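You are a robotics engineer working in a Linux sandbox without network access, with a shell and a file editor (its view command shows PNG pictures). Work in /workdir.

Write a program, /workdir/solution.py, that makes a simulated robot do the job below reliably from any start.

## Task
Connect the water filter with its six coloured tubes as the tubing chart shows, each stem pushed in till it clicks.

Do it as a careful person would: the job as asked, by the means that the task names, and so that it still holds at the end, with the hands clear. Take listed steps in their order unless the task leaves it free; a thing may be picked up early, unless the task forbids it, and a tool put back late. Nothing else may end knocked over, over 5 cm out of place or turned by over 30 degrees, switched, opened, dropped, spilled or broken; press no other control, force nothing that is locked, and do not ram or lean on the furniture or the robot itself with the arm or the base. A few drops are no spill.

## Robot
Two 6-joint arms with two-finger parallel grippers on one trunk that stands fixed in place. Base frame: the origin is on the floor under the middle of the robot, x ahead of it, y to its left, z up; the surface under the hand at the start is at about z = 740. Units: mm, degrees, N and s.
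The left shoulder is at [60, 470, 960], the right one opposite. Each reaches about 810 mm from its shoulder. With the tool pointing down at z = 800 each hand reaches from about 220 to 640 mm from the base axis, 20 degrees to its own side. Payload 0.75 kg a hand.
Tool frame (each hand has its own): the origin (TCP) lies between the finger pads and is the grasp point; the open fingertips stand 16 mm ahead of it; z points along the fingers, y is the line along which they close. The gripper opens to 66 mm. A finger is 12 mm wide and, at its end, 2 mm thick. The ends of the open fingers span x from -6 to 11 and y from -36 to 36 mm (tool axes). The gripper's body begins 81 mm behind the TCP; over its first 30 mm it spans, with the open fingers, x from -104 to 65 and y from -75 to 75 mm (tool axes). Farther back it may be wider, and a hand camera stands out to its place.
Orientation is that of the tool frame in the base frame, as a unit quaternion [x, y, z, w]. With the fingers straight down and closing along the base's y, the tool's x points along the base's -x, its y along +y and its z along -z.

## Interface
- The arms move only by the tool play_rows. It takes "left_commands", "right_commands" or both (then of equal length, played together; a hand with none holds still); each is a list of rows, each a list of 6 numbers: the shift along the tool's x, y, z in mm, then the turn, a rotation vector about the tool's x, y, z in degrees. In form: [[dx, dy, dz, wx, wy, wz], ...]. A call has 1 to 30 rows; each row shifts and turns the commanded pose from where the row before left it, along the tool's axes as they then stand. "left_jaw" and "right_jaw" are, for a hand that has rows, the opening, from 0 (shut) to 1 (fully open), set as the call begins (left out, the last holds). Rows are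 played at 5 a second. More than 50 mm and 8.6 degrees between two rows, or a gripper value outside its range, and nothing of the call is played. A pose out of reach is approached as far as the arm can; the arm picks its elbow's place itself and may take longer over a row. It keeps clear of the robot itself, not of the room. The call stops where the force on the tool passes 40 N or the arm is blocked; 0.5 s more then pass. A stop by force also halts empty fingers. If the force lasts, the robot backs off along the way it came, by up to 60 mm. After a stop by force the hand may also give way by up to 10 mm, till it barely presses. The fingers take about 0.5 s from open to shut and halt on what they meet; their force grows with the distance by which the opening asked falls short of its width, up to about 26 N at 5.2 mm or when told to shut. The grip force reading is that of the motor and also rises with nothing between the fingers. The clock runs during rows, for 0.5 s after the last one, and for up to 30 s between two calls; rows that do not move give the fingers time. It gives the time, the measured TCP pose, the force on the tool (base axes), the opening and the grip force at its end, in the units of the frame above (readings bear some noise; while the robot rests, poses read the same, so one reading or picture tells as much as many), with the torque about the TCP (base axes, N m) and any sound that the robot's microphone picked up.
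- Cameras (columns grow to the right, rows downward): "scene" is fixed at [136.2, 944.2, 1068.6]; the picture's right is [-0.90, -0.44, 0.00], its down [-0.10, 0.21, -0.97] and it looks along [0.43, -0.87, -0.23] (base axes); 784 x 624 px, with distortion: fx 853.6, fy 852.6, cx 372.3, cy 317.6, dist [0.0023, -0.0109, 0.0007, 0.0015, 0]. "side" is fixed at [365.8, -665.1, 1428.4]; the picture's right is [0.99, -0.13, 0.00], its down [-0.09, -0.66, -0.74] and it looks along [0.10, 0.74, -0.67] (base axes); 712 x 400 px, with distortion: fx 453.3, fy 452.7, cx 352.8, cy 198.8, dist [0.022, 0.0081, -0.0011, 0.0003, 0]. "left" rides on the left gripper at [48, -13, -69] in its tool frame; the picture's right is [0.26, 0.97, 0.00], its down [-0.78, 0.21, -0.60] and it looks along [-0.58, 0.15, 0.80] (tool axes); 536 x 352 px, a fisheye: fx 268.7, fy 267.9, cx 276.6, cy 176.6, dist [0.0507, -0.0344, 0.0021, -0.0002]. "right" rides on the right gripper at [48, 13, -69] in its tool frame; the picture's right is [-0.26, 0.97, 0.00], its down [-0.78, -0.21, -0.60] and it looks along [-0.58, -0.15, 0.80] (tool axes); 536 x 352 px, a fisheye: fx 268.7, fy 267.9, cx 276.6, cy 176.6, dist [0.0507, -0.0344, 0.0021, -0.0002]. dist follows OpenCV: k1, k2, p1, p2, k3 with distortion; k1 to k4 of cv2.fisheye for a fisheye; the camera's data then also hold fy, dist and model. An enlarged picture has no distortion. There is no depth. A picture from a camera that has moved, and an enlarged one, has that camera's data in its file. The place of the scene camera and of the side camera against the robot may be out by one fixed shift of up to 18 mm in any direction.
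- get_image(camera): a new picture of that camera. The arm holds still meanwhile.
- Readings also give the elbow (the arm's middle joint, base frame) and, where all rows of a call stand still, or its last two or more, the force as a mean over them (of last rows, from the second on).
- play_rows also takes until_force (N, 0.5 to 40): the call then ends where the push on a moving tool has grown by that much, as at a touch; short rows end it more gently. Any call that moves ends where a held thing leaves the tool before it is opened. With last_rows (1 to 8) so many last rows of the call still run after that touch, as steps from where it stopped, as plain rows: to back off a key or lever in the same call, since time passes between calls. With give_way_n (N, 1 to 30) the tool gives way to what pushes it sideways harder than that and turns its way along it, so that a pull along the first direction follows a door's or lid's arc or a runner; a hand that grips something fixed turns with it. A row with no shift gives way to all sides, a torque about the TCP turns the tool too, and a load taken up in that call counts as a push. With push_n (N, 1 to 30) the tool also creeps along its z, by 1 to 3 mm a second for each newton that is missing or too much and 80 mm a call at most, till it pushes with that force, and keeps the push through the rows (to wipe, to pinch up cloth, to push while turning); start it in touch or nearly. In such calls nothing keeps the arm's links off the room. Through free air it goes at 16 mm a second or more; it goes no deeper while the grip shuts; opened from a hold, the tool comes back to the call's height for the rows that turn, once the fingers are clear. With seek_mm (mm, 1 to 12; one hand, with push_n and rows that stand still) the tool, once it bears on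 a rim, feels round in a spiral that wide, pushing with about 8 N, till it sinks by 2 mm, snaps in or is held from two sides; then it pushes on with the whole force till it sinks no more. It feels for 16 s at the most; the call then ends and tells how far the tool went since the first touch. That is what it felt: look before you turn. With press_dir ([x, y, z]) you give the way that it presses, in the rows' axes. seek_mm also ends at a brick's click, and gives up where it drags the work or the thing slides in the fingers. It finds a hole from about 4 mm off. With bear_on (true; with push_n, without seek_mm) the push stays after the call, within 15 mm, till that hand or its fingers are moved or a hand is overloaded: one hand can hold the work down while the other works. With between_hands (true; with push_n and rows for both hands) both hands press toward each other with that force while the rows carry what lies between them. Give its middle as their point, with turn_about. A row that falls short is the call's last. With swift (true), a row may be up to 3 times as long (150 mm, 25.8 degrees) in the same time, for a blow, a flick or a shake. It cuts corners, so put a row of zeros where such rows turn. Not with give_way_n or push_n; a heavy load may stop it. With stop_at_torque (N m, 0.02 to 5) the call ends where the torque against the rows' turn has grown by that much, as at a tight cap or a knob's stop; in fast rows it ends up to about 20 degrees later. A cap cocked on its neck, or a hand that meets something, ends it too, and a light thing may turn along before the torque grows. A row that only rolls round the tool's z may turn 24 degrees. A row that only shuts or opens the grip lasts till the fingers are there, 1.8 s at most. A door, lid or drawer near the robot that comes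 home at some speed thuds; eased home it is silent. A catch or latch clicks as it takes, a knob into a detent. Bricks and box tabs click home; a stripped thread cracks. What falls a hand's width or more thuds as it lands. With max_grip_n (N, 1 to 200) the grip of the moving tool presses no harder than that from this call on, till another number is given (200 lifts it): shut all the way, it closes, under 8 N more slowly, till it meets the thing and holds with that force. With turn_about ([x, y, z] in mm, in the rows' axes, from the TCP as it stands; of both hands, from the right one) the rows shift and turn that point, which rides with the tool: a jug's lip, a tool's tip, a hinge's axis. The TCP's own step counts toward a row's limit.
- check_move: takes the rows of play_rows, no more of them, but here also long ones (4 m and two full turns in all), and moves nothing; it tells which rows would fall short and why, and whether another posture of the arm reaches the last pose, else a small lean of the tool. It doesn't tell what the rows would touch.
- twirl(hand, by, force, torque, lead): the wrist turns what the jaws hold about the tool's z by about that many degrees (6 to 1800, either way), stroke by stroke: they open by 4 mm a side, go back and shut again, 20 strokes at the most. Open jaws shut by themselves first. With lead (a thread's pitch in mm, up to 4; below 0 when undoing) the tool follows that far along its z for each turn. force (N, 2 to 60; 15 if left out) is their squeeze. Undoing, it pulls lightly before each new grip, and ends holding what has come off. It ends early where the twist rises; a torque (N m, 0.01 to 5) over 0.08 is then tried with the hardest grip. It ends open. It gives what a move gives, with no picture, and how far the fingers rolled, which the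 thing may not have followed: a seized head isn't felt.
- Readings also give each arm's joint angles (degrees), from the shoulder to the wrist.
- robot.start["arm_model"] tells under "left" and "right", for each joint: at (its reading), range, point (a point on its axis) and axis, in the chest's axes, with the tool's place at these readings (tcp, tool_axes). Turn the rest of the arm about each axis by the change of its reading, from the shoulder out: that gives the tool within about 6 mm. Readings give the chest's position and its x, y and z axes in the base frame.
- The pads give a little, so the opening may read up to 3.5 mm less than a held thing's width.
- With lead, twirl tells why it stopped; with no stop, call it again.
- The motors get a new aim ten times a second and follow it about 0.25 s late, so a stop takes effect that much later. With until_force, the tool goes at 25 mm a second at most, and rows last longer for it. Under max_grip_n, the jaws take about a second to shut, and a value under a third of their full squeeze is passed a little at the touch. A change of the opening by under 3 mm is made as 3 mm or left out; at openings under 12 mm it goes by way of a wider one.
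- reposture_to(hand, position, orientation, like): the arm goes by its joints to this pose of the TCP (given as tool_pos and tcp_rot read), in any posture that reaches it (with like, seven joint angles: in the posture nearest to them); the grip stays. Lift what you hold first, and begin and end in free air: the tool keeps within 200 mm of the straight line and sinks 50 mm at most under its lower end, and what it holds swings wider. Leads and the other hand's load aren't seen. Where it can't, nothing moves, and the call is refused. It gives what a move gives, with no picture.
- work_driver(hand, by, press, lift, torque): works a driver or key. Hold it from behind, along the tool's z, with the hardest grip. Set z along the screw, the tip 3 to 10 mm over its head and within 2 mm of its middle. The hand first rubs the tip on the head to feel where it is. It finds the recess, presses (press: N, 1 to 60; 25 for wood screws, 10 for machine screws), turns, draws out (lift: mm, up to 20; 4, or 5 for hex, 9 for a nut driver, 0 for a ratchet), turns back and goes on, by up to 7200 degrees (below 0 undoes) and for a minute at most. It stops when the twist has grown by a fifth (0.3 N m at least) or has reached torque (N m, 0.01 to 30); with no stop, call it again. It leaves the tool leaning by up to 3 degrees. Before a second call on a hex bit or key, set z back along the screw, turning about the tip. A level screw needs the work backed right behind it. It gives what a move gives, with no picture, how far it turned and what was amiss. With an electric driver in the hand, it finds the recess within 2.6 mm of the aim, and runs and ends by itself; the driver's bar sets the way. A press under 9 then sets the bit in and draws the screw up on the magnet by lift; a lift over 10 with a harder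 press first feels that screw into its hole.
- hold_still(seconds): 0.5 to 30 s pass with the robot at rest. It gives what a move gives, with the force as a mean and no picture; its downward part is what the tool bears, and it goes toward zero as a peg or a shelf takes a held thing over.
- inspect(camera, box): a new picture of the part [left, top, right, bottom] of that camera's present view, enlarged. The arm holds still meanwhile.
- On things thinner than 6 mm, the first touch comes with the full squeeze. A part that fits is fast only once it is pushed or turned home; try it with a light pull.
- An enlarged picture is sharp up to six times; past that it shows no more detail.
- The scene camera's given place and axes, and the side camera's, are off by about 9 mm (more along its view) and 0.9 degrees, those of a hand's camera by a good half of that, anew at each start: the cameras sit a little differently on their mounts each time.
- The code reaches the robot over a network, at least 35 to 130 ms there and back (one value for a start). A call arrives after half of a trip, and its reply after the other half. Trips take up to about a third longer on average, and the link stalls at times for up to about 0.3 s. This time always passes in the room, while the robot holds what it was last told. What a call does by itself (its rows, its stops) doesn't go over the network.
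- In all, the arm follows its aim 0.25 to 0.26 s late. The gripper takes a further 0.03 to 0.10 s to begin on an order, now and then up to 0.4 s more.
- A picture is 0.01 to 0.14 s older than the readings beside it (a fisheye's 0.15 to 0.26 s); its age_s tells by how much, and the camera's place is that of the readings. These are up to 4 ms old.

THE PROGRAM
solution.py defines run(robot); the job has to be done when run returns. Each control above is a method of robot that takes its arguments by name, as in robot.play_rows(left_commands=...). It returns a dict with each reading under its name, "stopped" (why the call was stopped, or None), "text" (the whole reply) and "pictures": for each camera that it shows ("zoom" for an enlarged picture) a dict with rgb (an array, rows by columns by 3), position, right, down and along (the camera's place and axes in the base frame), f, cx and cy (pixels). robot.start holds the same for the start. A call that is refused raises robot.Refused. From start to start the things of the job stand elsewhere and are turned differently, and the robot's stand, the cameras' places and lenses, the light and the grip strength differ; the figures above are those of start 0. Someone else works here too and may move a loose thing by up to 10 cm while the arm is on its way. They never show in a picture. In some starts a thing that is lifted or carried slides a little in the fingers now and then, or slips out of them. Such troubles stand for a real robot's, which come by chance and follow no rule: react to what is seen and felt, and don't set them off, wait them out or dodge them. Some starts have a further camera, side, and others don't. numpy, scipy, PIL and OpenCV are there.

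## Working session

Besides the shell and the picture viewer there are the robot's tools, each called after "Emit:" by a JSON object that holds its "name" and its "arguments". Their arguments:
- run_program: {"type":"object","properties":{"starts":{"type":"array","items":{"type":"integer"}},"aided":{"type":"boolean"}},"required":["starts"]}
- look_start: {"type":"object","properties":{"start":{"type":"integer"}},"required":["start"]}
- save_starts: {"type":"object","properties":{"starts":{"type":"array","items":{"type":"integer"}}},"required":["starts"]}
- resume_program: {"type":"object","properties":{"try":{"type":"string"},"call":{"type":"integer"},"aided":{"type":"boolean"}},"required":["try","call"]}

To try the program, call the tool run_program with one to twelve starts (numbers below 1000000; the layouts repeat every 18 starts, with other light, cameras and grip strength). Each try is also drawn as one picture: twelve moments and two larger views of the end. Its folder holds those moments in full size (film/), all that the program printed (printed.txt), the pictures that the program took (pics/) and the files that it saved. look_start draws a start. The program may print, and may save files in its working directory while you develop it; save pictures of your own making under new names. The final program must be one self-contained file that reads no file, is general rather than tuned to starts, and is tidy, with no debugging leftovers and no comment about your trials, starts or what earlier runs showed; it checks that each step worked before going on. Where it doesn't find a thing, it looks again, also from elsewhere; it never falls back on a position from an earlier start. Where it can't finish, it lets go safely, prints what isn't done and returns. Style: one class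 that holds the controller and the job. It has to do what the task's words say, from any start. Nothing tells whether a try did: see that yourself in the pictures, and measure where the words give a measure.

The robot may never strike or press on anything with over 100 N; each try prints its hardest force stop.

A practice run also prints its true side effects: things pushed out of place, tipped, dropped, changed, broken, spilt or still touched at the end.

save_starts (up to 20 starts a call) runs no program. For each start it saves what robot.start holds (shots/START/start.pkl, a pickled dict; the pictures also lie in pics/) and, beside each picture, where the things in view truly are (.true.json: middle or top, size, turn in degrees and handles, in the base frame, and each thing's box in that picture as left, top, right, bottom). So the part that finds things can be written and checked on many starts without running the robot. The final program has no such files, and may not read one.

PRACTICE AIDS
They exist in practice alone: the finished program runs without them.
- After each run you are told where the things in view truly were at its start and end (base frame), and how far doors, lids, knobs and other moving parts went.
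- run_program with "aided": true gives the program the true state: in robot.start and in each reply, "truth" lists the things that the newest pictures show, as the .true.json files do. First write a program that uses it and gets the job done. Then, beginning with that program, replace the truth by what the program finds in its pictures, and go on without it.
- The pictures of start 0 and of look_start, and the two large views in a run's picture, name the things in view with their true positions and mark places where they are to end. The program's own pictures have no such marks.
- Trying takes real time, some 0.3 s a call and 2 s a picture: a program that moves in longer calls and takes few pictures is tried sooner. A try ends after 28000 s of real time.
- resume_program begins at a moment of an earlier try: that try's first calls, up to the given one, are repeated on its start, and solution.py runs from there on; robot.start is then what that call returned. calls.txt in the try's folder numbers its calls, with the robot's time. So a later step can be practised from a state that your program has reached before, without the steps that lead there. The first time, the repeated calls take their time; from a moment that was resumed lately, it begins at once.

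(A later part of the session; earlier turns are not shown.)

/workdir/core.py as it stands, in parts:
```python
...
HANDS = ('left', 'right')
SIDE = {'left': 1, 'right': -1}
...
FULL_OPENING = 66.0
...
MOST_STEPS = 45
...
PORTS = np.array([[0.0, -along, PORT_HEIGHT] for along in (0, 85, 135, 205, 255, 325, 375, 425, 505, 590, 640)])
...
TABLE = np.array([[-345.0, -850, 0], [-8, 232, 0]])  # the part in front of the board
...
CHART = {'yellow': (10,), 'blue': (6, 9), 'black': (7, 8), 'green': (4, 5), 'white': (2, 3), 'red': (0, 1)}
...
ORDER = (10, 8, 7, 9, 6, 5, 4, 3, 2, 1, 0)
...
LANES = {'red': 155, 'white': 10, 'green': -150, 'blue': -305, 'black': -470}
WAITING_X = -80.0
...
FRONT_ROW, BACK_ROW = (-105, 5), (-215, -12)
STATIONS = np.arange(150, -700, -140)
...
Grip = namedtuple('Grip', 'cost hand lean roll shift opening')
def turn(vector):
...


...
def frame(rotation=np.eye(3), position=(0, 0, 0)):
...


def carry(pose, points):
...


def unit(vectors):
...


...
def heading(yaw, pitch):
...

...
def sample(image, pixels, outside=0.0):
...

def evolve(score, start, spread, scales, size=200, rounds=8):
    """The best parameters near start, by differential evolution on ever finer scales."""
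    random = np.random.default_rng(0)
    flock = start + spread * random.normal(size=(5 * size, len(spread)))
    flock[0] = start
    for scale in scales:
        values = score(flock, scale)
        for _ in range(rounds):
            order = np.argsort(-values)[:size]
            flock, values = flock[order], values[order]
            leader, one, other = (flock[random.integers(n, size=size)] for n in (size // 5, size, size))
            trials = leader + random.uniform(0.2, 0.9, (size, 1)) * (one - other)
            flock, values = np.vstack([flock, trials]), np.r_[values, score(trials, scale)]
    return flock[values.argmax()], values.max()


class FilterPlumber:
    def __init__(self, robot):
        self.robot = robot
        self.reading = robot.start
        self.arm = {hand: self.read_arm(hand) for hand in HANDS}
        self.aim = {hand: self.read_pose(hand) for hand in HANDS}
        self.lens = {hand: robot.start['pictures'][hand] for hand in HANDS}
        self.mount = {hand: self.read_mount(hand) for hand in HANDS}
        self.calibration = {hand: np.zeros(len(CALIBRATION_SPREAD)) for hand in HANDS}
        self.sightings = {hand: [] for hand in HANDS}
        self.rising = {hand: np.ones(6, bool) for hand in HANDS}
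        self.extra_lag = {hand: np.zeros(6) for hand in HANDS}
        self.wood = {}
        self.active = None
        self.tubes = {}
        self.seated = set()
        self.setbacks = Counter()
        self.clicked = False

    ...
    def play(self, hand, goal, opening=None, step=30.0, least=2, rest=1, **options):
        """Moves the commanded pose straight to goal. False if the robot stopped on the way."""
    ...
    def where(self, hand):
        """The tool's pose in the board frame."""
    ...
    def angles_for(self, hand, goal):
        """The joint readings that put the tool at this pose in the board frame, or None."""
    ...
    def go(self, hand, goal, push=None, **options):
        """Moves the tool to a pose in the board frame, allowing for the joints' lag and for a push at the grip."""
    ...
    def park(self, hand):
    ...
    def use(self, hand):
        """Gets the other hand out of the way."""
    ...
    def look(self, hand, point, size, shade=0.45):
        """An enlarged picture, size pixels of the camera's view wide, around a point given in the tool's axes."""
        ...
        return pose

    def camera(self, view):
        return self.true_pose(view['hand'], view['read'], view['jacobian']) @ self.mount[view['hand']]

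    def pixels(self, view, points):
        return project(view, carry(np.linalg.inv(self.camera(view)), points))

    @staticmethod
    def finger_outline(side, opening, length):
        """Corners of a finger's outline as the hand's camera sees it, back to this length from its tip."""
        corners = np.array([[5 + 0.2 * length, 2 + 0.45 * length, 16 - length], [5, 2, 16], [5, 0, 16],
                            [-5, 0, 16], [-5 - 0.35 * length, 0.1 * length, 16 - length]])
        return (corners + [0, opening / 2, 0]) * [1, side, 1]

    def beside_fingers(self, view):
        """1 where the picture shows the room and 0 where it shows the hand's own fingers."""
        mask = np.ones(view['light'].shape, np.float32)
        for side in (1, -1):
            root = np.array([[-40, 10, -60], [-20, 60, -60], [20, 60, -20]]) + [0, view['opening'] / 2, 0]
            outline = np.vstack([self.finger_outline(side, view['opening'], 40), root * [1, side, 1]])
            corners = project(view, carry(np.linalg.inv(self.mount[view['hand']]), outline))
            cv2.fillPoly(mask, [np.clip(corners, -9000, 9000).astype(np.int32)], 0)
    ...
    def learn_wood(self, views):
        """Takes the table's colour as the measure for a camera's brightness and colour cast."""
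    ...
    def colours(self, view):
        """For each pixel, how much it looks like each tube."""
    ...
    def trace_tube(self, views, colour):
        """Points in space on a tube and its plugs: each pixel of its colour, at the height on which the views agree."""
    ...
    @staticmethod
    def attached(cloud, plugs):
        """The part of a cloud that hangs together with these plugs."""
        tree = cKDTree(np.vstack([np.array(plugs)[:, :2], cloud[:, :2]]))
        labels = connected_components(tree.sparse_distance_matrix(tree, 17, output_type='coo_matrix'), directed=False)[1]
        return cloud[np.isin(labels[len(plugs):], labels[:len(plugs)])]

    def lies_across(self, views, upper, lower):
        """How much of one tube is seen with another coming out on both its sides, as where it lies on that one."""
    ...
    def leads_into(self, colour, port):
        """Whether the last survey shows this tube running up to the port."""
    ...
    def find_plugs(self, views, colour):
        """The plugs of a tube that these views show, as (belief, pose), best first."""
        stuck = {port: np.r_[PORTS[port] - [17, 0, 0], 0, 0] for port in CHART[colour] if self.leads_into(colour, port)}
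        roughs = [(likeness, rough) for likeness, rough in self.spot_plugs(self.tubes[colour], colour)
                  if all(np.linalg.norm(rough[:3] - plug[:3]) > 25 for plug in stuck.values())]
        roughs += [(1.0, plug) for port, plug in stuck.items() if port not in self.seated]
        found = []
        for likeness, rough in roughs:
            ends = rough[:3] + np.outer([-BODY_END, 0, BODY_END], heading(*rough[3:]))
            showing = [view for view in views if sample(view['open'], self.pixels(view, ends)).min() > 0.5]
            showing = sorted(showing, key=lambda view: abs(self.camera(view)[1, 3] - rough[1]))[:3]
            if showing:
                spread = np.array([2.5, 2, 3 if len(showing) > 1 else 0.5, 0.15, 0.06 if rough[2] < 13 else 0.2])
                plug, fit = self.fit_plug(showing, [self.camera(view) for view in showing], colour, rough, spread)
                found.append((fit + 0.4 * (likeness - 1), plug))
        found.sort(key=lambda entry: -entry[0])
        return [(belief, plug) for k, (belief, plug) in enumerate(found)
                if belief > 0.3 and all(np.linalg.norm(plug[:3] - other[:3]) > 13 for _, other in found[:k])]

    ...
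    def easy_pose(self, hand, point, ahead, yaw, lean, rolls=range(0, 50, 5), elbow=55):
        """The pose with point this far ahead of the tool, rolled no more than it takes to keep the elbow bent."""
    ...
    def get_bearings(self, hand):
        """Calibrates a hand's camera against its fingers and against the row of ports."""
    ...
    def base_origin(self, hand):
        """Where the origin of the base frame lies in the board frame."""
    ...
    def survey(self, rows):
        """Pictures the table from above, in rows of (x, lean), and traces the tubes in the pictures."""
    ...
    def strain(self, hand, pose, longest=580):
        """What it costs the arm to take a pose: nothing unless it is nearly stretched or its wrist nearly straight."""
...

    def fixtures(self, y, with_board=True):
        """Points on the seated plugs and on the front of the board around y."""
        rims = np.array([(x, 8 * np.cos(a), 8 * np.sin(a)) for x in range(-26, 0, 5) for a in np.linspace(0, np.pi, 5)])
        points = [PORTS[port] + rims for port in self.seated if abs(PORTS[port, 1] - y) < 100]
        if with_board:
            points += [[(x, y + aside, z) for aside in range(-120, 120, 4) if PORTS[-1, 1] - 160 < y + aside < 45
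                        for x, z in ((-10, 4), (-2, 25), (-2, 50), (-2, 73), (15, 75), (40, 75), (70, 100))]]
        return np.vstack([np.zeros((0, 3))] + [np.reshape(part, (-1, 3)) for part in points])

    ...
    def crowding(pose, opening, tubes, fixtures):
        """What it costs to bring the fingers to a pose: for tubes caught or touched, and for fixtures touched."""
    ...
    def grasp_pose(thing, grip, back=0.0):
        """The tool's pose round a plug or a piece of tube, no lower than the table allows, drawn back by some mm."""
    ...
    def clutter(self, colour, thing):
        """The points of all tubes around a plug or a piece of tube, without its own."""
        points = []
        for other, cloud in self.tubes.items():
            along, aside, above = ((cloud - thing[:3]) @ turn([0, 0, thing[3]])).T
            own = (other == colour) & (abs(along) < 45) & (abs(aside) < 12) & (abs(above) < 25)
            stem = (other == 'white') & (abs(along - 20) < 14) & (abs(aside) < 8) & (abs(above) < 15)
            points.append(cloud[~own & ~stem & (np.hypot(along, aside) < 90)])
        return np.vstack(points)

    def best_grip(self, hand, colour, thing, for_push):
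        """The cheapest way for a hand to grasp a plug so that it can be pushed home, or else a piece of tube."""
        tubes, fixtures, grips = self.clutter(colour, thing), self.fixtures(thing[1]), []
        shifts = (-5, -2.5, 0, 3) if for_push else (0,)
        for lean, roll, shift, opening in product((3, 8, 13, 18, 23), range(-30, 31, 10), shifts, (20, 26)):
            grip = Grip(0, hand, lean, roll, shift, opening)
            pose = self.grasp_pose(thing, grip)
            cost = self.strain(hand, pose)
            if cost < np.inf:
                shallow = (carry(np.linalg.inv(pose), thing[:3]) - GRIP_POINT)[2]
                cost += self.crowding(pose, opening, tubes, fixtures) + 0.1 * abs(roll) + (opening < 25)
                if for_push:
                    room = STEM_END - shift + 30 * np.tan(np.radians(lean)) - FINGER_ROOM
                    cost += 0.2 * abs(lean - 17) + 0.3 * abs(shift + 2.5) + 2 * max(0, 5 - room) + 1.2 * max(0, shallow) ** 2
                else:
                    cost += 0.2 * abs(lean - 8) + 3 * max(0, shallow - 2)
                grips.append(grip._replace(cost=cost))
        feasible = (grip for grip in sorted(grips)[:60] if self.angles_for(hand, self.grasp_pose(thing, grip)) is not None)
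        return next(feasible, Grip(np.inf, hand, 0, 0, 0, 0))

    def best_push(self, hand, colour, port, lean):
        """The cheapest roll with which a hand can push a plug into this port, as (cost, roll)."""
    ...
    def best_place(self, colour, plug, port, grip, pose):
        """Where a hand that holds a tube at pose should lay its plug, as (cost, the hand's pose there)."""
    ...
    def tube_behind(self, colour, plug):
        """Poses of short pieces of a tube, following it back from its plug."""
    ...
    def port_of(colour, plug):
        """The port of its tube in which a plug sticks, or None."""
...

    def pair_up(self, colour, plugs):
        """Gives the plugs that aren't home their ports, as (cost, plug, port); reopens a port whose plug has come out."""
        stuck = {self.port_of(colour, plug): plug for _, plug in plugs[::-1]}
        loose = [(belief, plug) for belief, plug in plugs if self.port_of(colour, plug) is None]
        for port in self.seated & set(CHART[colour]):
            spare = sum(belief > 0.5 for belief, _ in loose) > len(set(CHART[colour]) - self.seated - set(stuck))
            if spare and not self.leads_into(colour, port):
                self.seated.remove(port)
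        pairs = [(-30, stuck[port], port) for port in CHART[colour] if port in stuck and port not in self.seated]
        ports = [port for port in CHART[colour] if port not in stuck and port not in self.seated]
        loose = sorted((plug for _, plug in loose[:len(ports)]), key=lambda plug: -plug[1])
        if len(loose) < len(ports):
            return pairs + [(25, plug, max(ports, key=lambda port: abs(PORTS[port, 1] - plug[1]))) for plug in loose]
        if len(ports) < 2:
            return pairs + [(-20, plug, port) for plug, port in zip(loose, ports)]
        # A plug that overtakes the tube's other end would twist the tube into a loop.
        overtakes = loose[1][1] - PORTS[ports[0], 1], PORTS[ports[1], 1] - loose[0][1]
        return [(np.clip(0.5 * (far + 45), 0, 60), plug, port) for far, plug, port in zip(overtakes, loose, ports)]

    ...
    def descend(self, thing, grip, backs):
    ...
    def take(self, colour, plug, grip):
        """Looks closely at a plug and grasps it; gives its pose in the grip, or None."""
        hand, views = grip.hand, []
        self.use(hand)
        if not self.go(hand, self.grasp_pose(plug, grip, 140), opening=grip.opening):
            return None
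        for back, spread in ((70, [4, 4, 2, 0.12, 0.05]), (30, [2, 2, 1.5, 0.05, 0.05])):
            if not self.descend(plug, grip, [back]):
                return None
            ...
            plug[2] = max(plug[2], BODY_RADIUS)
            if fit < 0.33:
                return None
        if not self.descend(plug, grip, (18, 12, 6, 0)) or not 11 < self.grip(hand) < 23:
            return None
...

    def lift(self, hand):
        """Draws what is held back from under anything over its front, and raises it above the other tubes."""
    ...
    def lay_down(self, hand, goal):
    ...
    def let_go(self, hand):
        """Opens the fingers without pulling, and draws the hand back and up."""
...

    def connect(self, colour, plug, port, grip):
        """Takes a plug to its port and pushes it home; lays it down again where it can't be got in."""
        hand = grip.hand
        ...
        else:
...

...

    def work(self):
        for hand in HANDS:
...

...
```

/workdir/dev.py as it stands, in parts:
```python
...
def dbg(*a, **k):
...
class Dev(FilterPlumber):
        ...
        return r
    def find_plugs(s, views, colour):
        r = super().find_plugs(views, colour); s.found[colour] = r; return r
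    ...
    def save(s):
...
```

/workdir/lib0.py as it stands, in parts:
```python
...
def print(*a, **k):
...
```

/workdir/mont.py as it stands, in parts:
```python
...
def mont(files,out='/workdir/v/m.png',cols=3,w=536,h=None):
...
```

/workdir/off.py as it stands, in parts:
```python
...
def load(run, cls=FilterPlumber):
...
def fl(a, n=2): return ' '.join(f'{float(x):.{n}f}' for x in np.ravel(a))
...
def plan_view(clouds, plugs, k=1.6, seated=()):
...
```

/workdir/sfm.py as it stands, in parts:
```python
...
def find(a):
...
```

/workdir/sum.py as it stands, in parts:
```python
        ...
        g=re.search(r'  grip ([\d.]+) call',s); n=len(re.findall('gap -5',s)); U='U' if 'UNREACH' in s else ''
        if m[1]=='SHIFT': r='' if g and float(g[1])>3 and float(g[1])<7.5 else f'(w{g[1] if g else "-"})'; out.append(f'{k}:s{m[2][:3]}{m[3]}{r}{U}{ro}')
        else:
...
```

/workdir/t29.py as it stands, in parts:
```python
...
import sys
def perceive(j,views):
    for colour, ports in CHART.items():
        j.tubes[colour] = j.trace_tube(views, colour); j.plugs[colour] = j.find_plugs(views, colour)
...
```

```bash
cd /workdir; cat > ed.py <<'E'
import glob
def _find(a):
    hits=[f for f in sorted(glob.glob('/workdir/src/*.py'))+['/workdir/dev.py'] if a in open(f).read()]
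    hits=[f for f in hits if 'src' in f] or hits
    if len(hits)!=1 or open(hits[0]).read().count(a)!=1: print('!!! FAILED',hits,a[:70]); return None
    return hits[0]
def sub(a,b):
    f=_find(a)
    if f: t=open(f).read(); open(f,'w').write(t.replace(a,b,1))
def cut(a,b,new,f=None):
    f=f or _find(a)
    if f:
        t=open(f).read(); i=t.index(a); k=t.find(b,i+1) if b else len(t)
        if k<0: k=len(t); print('(to end of file)',a[:40])
        open(f,'w').write(t[:i]+new+t[k:])
def meth(name,new):
    """replace a method (with its decorator) by new text"""
    import re
    f=_find(f'    def {name}(')
    if f:
        t=open(f).read(); m=re.search(r'(    @staticmethod\n)?    def %s\(.*?\n\n(?=    def |    @static|    # ---|\Z)|(    @staticmethod\n)?    def %s\(.*\Z'%(name,name),t,re.S)
        open(f,'w').write(t[:m.start()]+new.strip('\n')+'\n\n'*bool(new.strip())+t[m.end():])
E
cat > src/6sort.py <<'E'
    # ---------------------------------------------------------------- sorting the loose tubes

    def loose_tubes(self):
        """The tubes that are in no port and may still be moved as a whole, as {colour: poses of its plugs}."""
        plugs = {colour: np.array([plug for _, plug in self.plugs[colour][:2]]) for colour in LANES}
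        return {colour: ends for colour, ends in plugs.items()
                if len(ends) and len(self.tubes[colour]) > 100 and self.setbacks['move', colour] < 5
                and self.seated.isdisjoint(CHART[colour]) and all(self.port_of(colour, plug) is None for plug in ends)}

    def untidy(self, views):
        """The loose tubes that are out of their lanes, twisted, hard to grasp or lying on another."""
        tubes = {}
        for colour, ends in self.loose_tubes().items():
            low, high = np.percentile(self.tubes[colour][:, 1], [1, 99]) - LANES[colour]
            if (high > 90 or low < -90 and colour != 'black' or np.linalg.norm(ends[0, :2] - ends[-1, :2]) < 35
                    or sum(self.setbacks['connect', port] for port in CHART[colour]) > 1 or self.beneath(views, colour)):
                tubes[colour] = ends
        return tubes

    def beneath(self, views, colour):
        """The tubes that this one lies on."""
        return [other for other in CHART if other != colour and self.lies_across(views, colour, other) > 4]

    def in_lane(self, colour, y):
        """Whether this tube takes up room that another would need to lie straight at y."""
        along, aside, _ = (self.tubes[colour] - [WAITING_X, y, 0]).T
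        return ((abs(aside) < 58) & (along < 35) & (along > -200)).sum() > 10

    def holds_near_bend(self, colour, ends):
        """Ways to pinch a loose tube at or near its bend, as (grip, piece), best first."""
        cloud, holds = self.tubes[colour], []
        distance = np.linalg.norm(cloud[:, None, :2] - ends[:, :2], axis=2).mean(1)
        short, taken = np.sort(distance)[-10] - 3 - distance, []
        for index in np.argsort(abs(short))[:(abs(short) < 35).sum()]:
            near = cloud[np.linalg.norm(cloud[:, :2] - cloud[index, :2], axis=1) < 12]
            place = np.r_[near[:, :2].mean(0), max(3, np.median(near[:, 2]) - 5)]
            if any(np.linalg.norm(place - other) < 12 for other in taken) or place[0] < TABLE[0, 0] + 5:
                continue
            taken.append(place)
            tangent = np.linalg.eigh(np.cov(near[:, :2].T, bias=True))[1][:, 1]
            tubes, fixtures = self.clutter(colour, np.r_[place, yaw_of(tangent), 0]), self.fixtures(place[1])
            for side, lean, roll, hand in product((1, -1), (5, 18, 30), (-15, 0, 15), HANDS):
                piece, grip = np.r_[place, yaw_of(side * tangent), 0], Grip(0, hand, lean, roll, 0, 24)
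                pose = self.grasp_pose(piece, grip)
                if self.strain(hand, pose) < np.inf and side * tangent @ [1, -SIDE[hand]] > 0:
                    cost = self.crowding(pose, grip.opening, tubes, fixtures) + 0.6 * abs(short[index])
                    holds.append((grip._replace(cost=cost + 0.1 * (lean + abs(roll))), piece))
        return sorted(holds, key=lambda hold: hold[0].cost)

    def carry_path(self, ends, piece, grip, y):
        """The hand's poses that peel a tube off the table, let it hang, and lay it down with its plugs ahead at y."""
        middle = np.r_[ends[:, :2].mean(0), 0]
        length = np.linalg.norm(ends[:, :2] - piece[:2], axis=1).max()
        axis = unit(heading(ends[:, 3], 0 * ends[:, 3]).mean(0) + unit((middle - piece[:3]) * [1, 1, 0]))
        start = self.grasp_pose(piece, grip)
        end = frame(turn([0, 0, -yaw_of(axis)]), (WAITING_X, y, 5 - piece[2])) @ frame(position=-middle) @ start
        arc = [(0.7 * length * (1 - np.cos(a)), length * np.sin(a)) for a in np.radians([0, 15, 30, 50, 70])]
        arc.append((arc[-1][0], length + 85))
        return ([frame(position=ahead * axis + [0, 0, up]) @ start for ahead, up in arc[1:]]
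                + [frame(position=(ahead, 0, up)) @ end for ahead, up in arc[::-1]])

    def choose_move(self, views):
        """The best move of an untidy tube toward its lane, topmost tubes first, as (action, arguments), or None."""
        untidy, best = self.untidy(views), (np.inf, None)
        beneath = {colour: self.beneath(views, colour) for colour in CHART}
        for colour, ends in untidy.items():
            if any(colour in beneath[other] and other not in beneath[colour] for other in CHART):
                continue
            others = [other for other in untidy if other != colour]
            blocks = beneath[colour] or any(self.in_lane(colour, LANES[other]) for other in others)
            now, holds = abs(self.tubes[colour][:, 1].mean() - LANES[colour]), self.holds_near_bend(colour, ends)
            for y in sorted(range(-520, 176, 15), key=lambda y: abs(y - LANES[colour])):
                miss = abs(y - LANES[colour])
                base = 0.3 * miss + 15 * self.setbacks['move', colour]
                base += 30 * (miss > 45) * (1 + any(abs(y - LANES[other]) < 110 for other in others))
                if miss > max(45, now - 60) and not blocks or any(self.in_lane(other, y) for other in CHART if other != colour):
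                    continue
                for grip, piece in holds:
                    if base + grip.cost > best[0] or grip.cost > 60:
                        break
                    path = self.carry_path(ends, piece, grip, y)
                    cost = base + grip.cost + max(self.strain(grip.hand, pose) for pose in path[::2] + path[5::5])
                    if cost < best[0]:
                        cost += self.crowding(path[-1], grip.opening, np.zeros((0, 3)), self.fixtures(y))
                    if cost < best[0] and self.reaches(grip.hand, path + [self.grasp_pose(piece, grip, 120)]):
                        best = cost, (self.move, (colour, ends, piece, grip, y))
        return best[1]

E
cat > /tmp/e1.py <<'E'
from ed import *
sub('''        self.tubes = {}
''','''        self.tubes = {}
        self.plugs = {}
        self.doubts = []
''')
sub('''def evolve(''','''def yaw_of(vector):
    return np.arctan2(vector[1], vector[0])


def evolve(''')
sub('''                found.append((fit + 0.4 * (likeness - 1), plug))''','''                along, aside, _ = ((self.tubes[colour] - plug[:3]) @ turn([0, 0, plug[3]])).T
                fan = (abs(np.hypot(along, aside) - 42) < 5) & (abs(aside) < 25)
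                tail = min(1, (fan & (along < 0)).sum() / 10) - min(1, (fan & (along > 0)).sum() / 10)
                doubts = sum(kind == colour and np.linalg.norm(place - plug[:3]) < 15 for kind, place in self.doubts)
                found.append((fit + 0.4 * (likeness - 1) + 0.2 * (tail - 1) - 0.1 * doubts, plug))''')
sub('''            if showing:
''','''            if showing and (TABLE[0, :2] < rough[:2]).all() and rough[1] < TABLE[1, 1]:
''')
meth('attached','''    @staticmethod
    def attached(cloud, anchors):
        """The part of a cloud that hangs together with any of these points."""
        tree = cKDTree(np.vstack([anchors, cloud])[:, :2])
        labels = connected_components(tree.sparse_distance_matrix(tree, 20, output_type='coo_matrix'), directed=False)[1]
        return cloud[np.isin(labels[len(anchors):], labels[:len(anchors)])]
''')
meth('survey','''    def survey(self, x, lean):
        """Pictures the table from above, and finds the tubes and their plugs in the pictures."""
        views, ahead = [], np.array([-68, 0, 366])
        for hand in HANDS[::-1] if self.active == 'right' else HANDS:
            for y in STATIONS[::-SIDE[hand]]:
                if (y > self.base_origin('left')[1]) == (hand == 'left'):
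                    pose = self.easy_pose(hand, np.array([x, y, 0]), ahead, 0, lean, elbow=45)
                    self.use(hand)
                    if pose is not None and self.go(hand, pose, opening=FULL_OPENING):
                        views.append(self.look(hand, ahead, 265, shade=0.0))
            own = [view for view in views if view['hand'] == hand]
            if own and hand not in self.wood:
                self.learn_wood(own)
        self.find_tubes(views)
        return views

    def find_tubes(self, views):
        """Traces each tube, finds its plugs, and drops what doesn't hang together with them."""
        for colour, ports in CHART.items():
            self.tubes[colour] = self.trace_tube(views, colour)
            self.plugs[colour] = self.find_plugs(views, colour)
            anchors = [plug[:3] for _, plug in self.plugs[colour][:len(ports)]]
            anchors += [PORTS[port] - [35, 0, 0] for port in self.seated.intersection(ports)]
            if anchors:
                self.tubes[colour] = self.attached(self.tubes[colour], anchors)
''')
sub('''        """Points on the seated plugs and on the front of the board around y."""''','''        """Points around y on the seated plugs, the front of the board and the edge of the robot's stand."""''')
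sub('''        return np.vstack([np.zeros((0, 3))] + [np.reshape''','''            points += [[(self.base_origin('left')[0] + 145, y + aside, z) for aside in range(-150, 151, 15) for z in (100, 145)]]
        return np.vstack([np.zeros((0, 3))] + [np.reshape''')
sub('''            stem = (other == 'white') & (abs(along - 20) < 14) & (abs(aside) < 8) & (abs(above) < 15)
            points.append(cloud[~own & ~stem & (np.hypot(along, aside) < 90)])''','''            points.append(cloud[~own & (np.hypot(along, aside) < 90)])''')
sub('range(-30, 31, 10), shifts','range(-40, 41, 10), shifts')
sub('''        feasible = (grip for grip in sorted(grips)[:60] if self.angles_for(hand, self.grasp_pose(thing, grip)) is not None)
''','''        feasible = (grip for grip in sorted(grips)[:60]
                    if self.reaches(hand, (self.grasp_pose(thing, grip, back) for back in (0, 120))))
''')
sub('''    def fixtures(''','''    def reaches(self, hand, poses):
        return all(self.angles_for(hand, pose) is not None for pose in poses)

    def fixtures(''')
cut('    def pair_up(',None,'''    def pair_up(self, colour):
        """Gives the plugs that aren't home their ports, as (plug, port); reopens a port whose plug has come out."""
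        stuck = {self.port_of(colour, plug): plug for _, plug in self.plugs[colour][::-1]}
        loose = [(belief, plug) for belief, plug in self.plugs[colour] if self.port_of(colour, plug) is None]
        for port in self.seated.intersection(CHART[colour]):
            spare = sum(belief > 0.5 for belief, _ in loose) > len(set(CHART[colour]) - self.seated - set(stuck))
            if spare and not self.leads_into(colour, port):
                self.seated.remove(port)
        pairs = [(stuck[port], port) for port in CHART[colour] if port in stuck and port not in self.seated]
        ports = [port for port in CHART[colour] if port not in stuck and port not in self.seated]

        def rightness(plug):
            """How far the rest of the tube lies to the left of a plug."""
            return (self.tubes[colour].mean(0) - plug[:3]) @ heading(plug[3] + np.pi / 2, 0.0)

        loose = sorted((plug for _, plug in loose[:len(ports)]), key=rightness)
        if len(loose) == 1 and rightness(loose[0]) > 0:
            ports.reverse()
        for plug, port in zip(loose, ports):
            # The yaw is counted so that turning it back to zero leaves no loop in the tube.
            middle = np.pi / 2 if port == CHART[colour][0] else -np.pi / 2
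            pairs.append((np.r_[plug[:3], (plug[3] - middle + np.pi) % (2 * np.pi) + middle - np.pi, plug[4]], port))
        return pairs

    def choose_plug(self):
        """The cheapest step toward connecting a plug, as (action, arguments), or None where none is found."""
        best = np.inf, None
        for colour in CHART:
            for plug, port in self.pair_up(colour):
                stuck = self.port_of(colour, plug) is not None
                base = 40 * ORDER.index(port) - 100 * stuck
                for hand in HANDS:
                    cost = base + 15 * self.setbacks['connect', port] + 150 * max(0, abs(plug[3]) - 2.1)
                    if cost < best[0]:
                        grip = self.best_grip(hand, colour, plug, True)
                        cost += grip.cost + self.best_push(hand, colour, port, grip.lean)[0]
                        if cost < best[0]:
                            best = cost, (self.connect, (colour, plug, port, grip))
                cost = base + 25 + 15 * self.setbacks['shift', port]
                if cost < best[0] and not stuck:
                    holds = [(self.best_grip(hand, colour, piece, False), k, piece)
                             for k, piece in enumerate(self.tube_behind(colour, plug)) for hand in HANDS]
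                    for grip, k, piece in sorted(holds, key=lambda hold: hold[0].cost + 1.5 * hold[1])[:3]:
                        if cost + grip.cost < best[0]:
                            price, goal = self.best_place(colour, plug, port, grip, self.grasp_pose(piece, grip))
                            if cost + grip.cost + 1.5 * k + price < best[0]:
                                best = cost + grip.cost + 1.5 * k + price, (self.shift, (colour, piece, port, grip, goal))
        return best[1]

''')
sub('self.grasp_pose(plug, grip, 140)','self.grasp_pose(plug, grip, 120)')
sub('((70, [4, 4, 2, 0.12, 0.05]), (30, [2, 2, 1.5, 0.05, 0.05]))','((70, [4, 4, 2, 0.12, 0.1]), (30, [2, 2, 1.5, 0.05, 0.07]))')
sub('''            if fit < 0.33:
                return None
        if not self.descend''','''            if fit < 0.28:
                self.doubts.append((colour, plug[:3]))
                return None
        if not self.descend''')
meth('shift','''    def pinch(self, colour, piece, grip):
        """Centres the fingers on a piece of tube by a close look and pinches it; gives the piece's pose, or None."""
        hand, asides = grip.hand, np.arange(-25, 25.1, 0.5)
        self.use(hand)
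        if not (self.go(hand, self.grasp_pose(piece, grip, 120), opening=grip.opening) and self.descend(piece, grip, [45])):
            return None
        view = self.look(hand, carry(np.linalg.inv(self.where(hand)), piece[:3]), 170)
        across = np.outer(asides, heading(piece[3] + np.pi / 2, 0.0))
        grid = piece[:3] + across[:, None] + np.outer(range(-6, 7, 2), heading(piece[3], 0.0))
        profile = sample(self.colours(view)[colour] * view['open'], self.pixels(view, grid)).mean(1)
        profile = np.convolve(profile, np.ones(13) / 13, 'same') - 0.01 * abs(asides)
        piece = piece + np.r_[across[profile.argmax()], 0, 0]
        if profile.max() > 0.2:
            for deeper in (1, 4):
                self.play(hand, self.aim[hand], grip.opening)
                if not (self.descend(piece, grip, (20, 10, 3))
                        and self.go(hand, self.grasp_pose(piece, grip._replace(opening=12), -deeper), opening=12)):
                    return None
                if self.grip(hand, 14) > 3:
                    return piece
        return None

    def shift(self, colour, piece, port, grip, goal):
        """Takes a tube behind its plug and moves it to where the plug can be grasped."""
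        hand = grip.hand
        self.setbacks['shift', port] += 1
        self.setbacks['connect', port] //= 2
        if self.pinch(colour, piece, grip) is not None:
            if np.linalg.norm(goal[:3, 3] - self.where(hand)[:3, 3]) < 100:
                self.go(hand, frame(position=(0, 0, 6)) @ goal, step=10)
            elif self.lift(hand):
                self.lay_down(hand, goal)
        self.let_go(hand)

    def move(self, colour, ends, piece, grip, y):
        """Lifts a loose tube by its bend and lays it down straight at y."""
        self.setbacks['move', colour] += 1
        piece = self.pinch(colour, piece, grip)
        if piece is not None and all(self.go(grip.hand, pose, step=20) for pose in self.carry_path(ends, piece, grip, y)):
            for port in CHART[colour]:
                self.setbacks['connect', port] = 0
        self.let_go(grip.hand)
''')
cut('    def work(',None,'''    def next_step(self):
        views = self.survey(*FRONT_ROW)
        step = self.choose_plug()
        if len(self.seated) < len(PORTS) and (step is None or self.untidy(views)):
            step = self.choose_move(self.survey(*BACK_ROW)) or step or self.choose_plug()
        return step

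    def work(self):
        for hand in HANDS:
            self.park(hand)
        if all(self.get_bearings(hand) for hand in HANDS):
            for _ in range(MOST_STEPS):
                step = self.next_step()
                if step is None:
                    break
                action, arguments = step
                action(*arguments)
        self.park(self.active)
        for colour, ports in CHART.items():
            for port in set(ports) - self.seated:
                print(f'Not done: the {colour} tube is not home in port {port}.')

''')
cut('    def find_plugs(s,','    def connect(','''    def survey(s, *a):
        v = super().survey(*a); s.surveys.append(dict(views=[x['i'] for x in v], plugs=dict(s.plugs), tubes={c: p.astype(np.float16) for c, p in s.tubes.items()})); return v
    def next_step(s):
        before = set(s.seated); t = time.process_time(); s.surveys = []; r = super().next_step()
        s.steps.append(dict(s.surveys[-1], surveys=s.surveys, seated=before, setbacks=Counter(s.setbacks), n=s.robot.n,
                            step=r and (0, r[0].__name__, [tuple(a) if isinstance(a, Grip) else a for a in r[1]])))
        dbg(f'STEP {len(s.steps) - 1} views {s.surveys[0]["views"][0]}-{s.surveys[-1]["views"][-1]} call {s.robot.n} t {s.reading["t"]:.0f} cpu {time.process_time() - t:.0f} seated {sorted(s.seated)}' + (f' REOPENED {before - s.seated}' if before - s.seated else ''))
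        if r and r[0].__name__ == 'move':
            c, ends, piece, g, y = r[1]; dbg(f'MOVE {c} port {y} cost 0 at {fl(piece[:3], 0)} {np.degrees(piece[3]):.0f} grip {g.cost:.0f} {g.hand} {fl(g[2:], 0)}')
        elif r:
            a = r[1]; g = a[3]; dbg(f'{r[0].__name__.upper()} {a[0]} port {a[2]} cost 0 at {fl(a[1][:3], 0)} {fl(np.degrees(a[1][3:]), 0)} grip {g.cost:.0f} {g.hand} {fl(g[2:], 0)}' + (f' -> {fl(a[4][:3, 3], 0)}' if len(a) > 4 else ''))
        s.save(); return r
    def pinch(s, colour, piece, grip):
        r = super().pinch(colour, piece, grip); dbg('  pinch', None if r is None else fl(r[:3] - piece[:3])); return r
''','/workdir/dev.py')
t=open('sum.py').read().replace("(CONNECT|SHIFT) (\\w+) port (\\d+)","(CONNECT|SHIFT|MOVE) (\\w+) port (-?\\d+)").replace("if m[1]=='SHIFT': r=","g=(list(re.finditer(r'  grip ([\\d.]+) call',s)) or [None])[-1]; U+='S'*('STOP' in s)+'T'*('THUD' in s)\n        if m[1]!='CONNECT': r=").replace("out.append(f'{k}:s{m[2][:3]}","out.append(f'{k}:{m[1][0].lower()}{m[2][:3]}").replace("out=[]\n","out=[]\n    if 'Traceback' in open(run+'/dbg.txt').read(): out.append('EXC')\n")
open('sum.py','w').write(t)
open('pv.py','w').write('''# pv.py run:step[:survey]...  : plan views of logged surveys
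from off import *
import sys
ims=[]; C={}
for a in sys.argv[1:]:
    r,k,*w=a.split(':'); run=sorted(glob.glob(f'runs/*_start{r}'))[-1] if '_' not in r else 'runs/'+r.replace('_','_start')
    if run not in C: C[run]=pickle.load(open(run+'/D.pkl','rb'))
    s=C[run]['steps'][int(k)]; v=s['surveys'][int(w[0])] if w else s; im=plan_view({c:p.astype(float) for c,p in v['tubes'].items()},v['plugs'],1.1,s['seated'])[40:530]
    st=s['step']; top=lambda p:(int((240-p[1])*1.1),int((120-p[0])*1.1)-40)
    if st:
        p=st[2][2 if st[1]=='move' else 1]; cv2.circle(im,top(p),14,(0,255,255),2)
        if len(st[2])>4: cv2.arrowedLine(im,top(p),top((-240,st[2][4]) if st[1]=='move' else st[2][4][:3,3]),(0,255,255),2)
    cv2.putText(im,f"{a} {st and (st[1],st[2][0],st[2][4 if st[1]=='move' else 2])}",(5,480),0,1,(0,255,255),2); ims.append(im)
mont(ims,cols=3,w=520)
''')
t=open('t29.py').read().replace('perceive(j,views)\n    B','j.find_tubes(views)\n    B'); open('t29.py','w').write(t)
E
PYTHONPATH=. python3 /tmp/e1.py; ./mk.sh; grep -n "^ORDER\|^LANES\|MOST_STEPS =" core.py
python3 t29.py 18 19 20 21 22 23 24 25 26 > /tmp/a.txt 2>&1 & python3 t29.py 27 28 29 30 31 32 33 34 35 > /tmp/b.txt 2>&1; wait; cat /tmp/a.txt /tmp/b.txt
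```

```text
18:MOST_STEPS = 45
37:ORDER = (10, 8, 7, 9, 6, 5, 4, 3, 2, 1, 0)
39:LANES = {'red': 155, 'white': 10, 'green': -150, 'blue': -305, 'black': -470}
18 3s red>155(l5,0 c1) blue>-175(l5,-15 c2) green>-280(l5,0 c1) green>-280(l5,0 c1) blue>-175(l5,0 c1) green>-280(l5,0 c1) blue>-175(l5,0 c1) green>-280(l5,0 c1) blue>-175(l5,0 c1) green>-280(l5,0 c1) LEFT ['blue']
19 4s red>155(l5,0 c1) blue>-205(l5,0 c1) blue>-205(l5,0 c1) green>-310(l5,-15 c4) blue>-205(l5,0 c1) green>-310(l5,15 c2) blue>-205(l5,0 c1) green>-310(l5,15 c2) blue>-205(l5,0 c1) LEFT ['green']
20 1s red>155(l5,-15 c2) blue>-310(r18,15 c3) green>-175(r30,0 c3) LEFT []
21 2s red>155(l5,0 c1) white>5(l5,0 c1) green>-115(l30,15 c5) blue>-310(l18,0 c2) LEFT []
22 1s red>155(l18,0 c2) green>-115(l30,0 c3) blue>-310(l30,-15 c5) LEFT []
23 2s black>-475(r18,0 c2) white>65(l5,15 c2) red>170(l5,0 c1) white>5(l5,0 c1) blue>-220(l5,0 c1) green>-115(l30,-15 c5) blue>-310(l5,15 c2) LEFT []
24 1s red>155(l5,0 c1) green>-145(l30,0 c9) blue>-310(l30,0 c3) LEFT []
25 2s black>-490(r5,15 c2) red>155(l5,-15 c20) white>5(l5,0 c1) blue>-265(l5,0 c1) green>-145(l30,0 c3) LEFT []
26 1s red>155(l18,0 c2) blue>-250(l30,0 c3) green>-145(l18,-15 c4) blue>-310(l30,0 c3) LEFT []
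27 1s red>155(l5,0 c1) green>-145(l18,0 c2) LEFT []
28 1s red>155(l30,-15 c5) blue>-250(l30,-15 c5) green>-415(r30,15 c5) green>-145(l30,0 c3) blue>-310(l30,-15 c5) LEFT []
29 2s red>155(l5,0 c1) white>5(l5,0 c1) green>-100(l30,15 c5) blue>-310(l30,0 c3) LEFT []
30 1s blue>-280(l5,0 c1) white>50(l5,0 c1) red>155(l5,0 c1) green>-145(l18,0 c2) LEFT []
31 1s red>155(l5,0 c1) black>-475(l30,0 c3) green>-145(l18,-15 c3) LEFT []
32 2s blue>-325(l18,0 c2) white>5(l5,0 c1) red>155(l5,-15 c10) LEFT ['green']
33 1s red>155(l18,0 c2) green>-145(l30,15 c5) blue>-310(r5,15 c17) LEFT []
34 1s red>155(l5,0 c1) green>-145(l30,0 c3) black>-475(r30,15 c5) LEFT []
35 2s red>155(l5,-15 c3) blue>-280(l18,0 c2) green>-145(l30,15 c5) LEFT []
```

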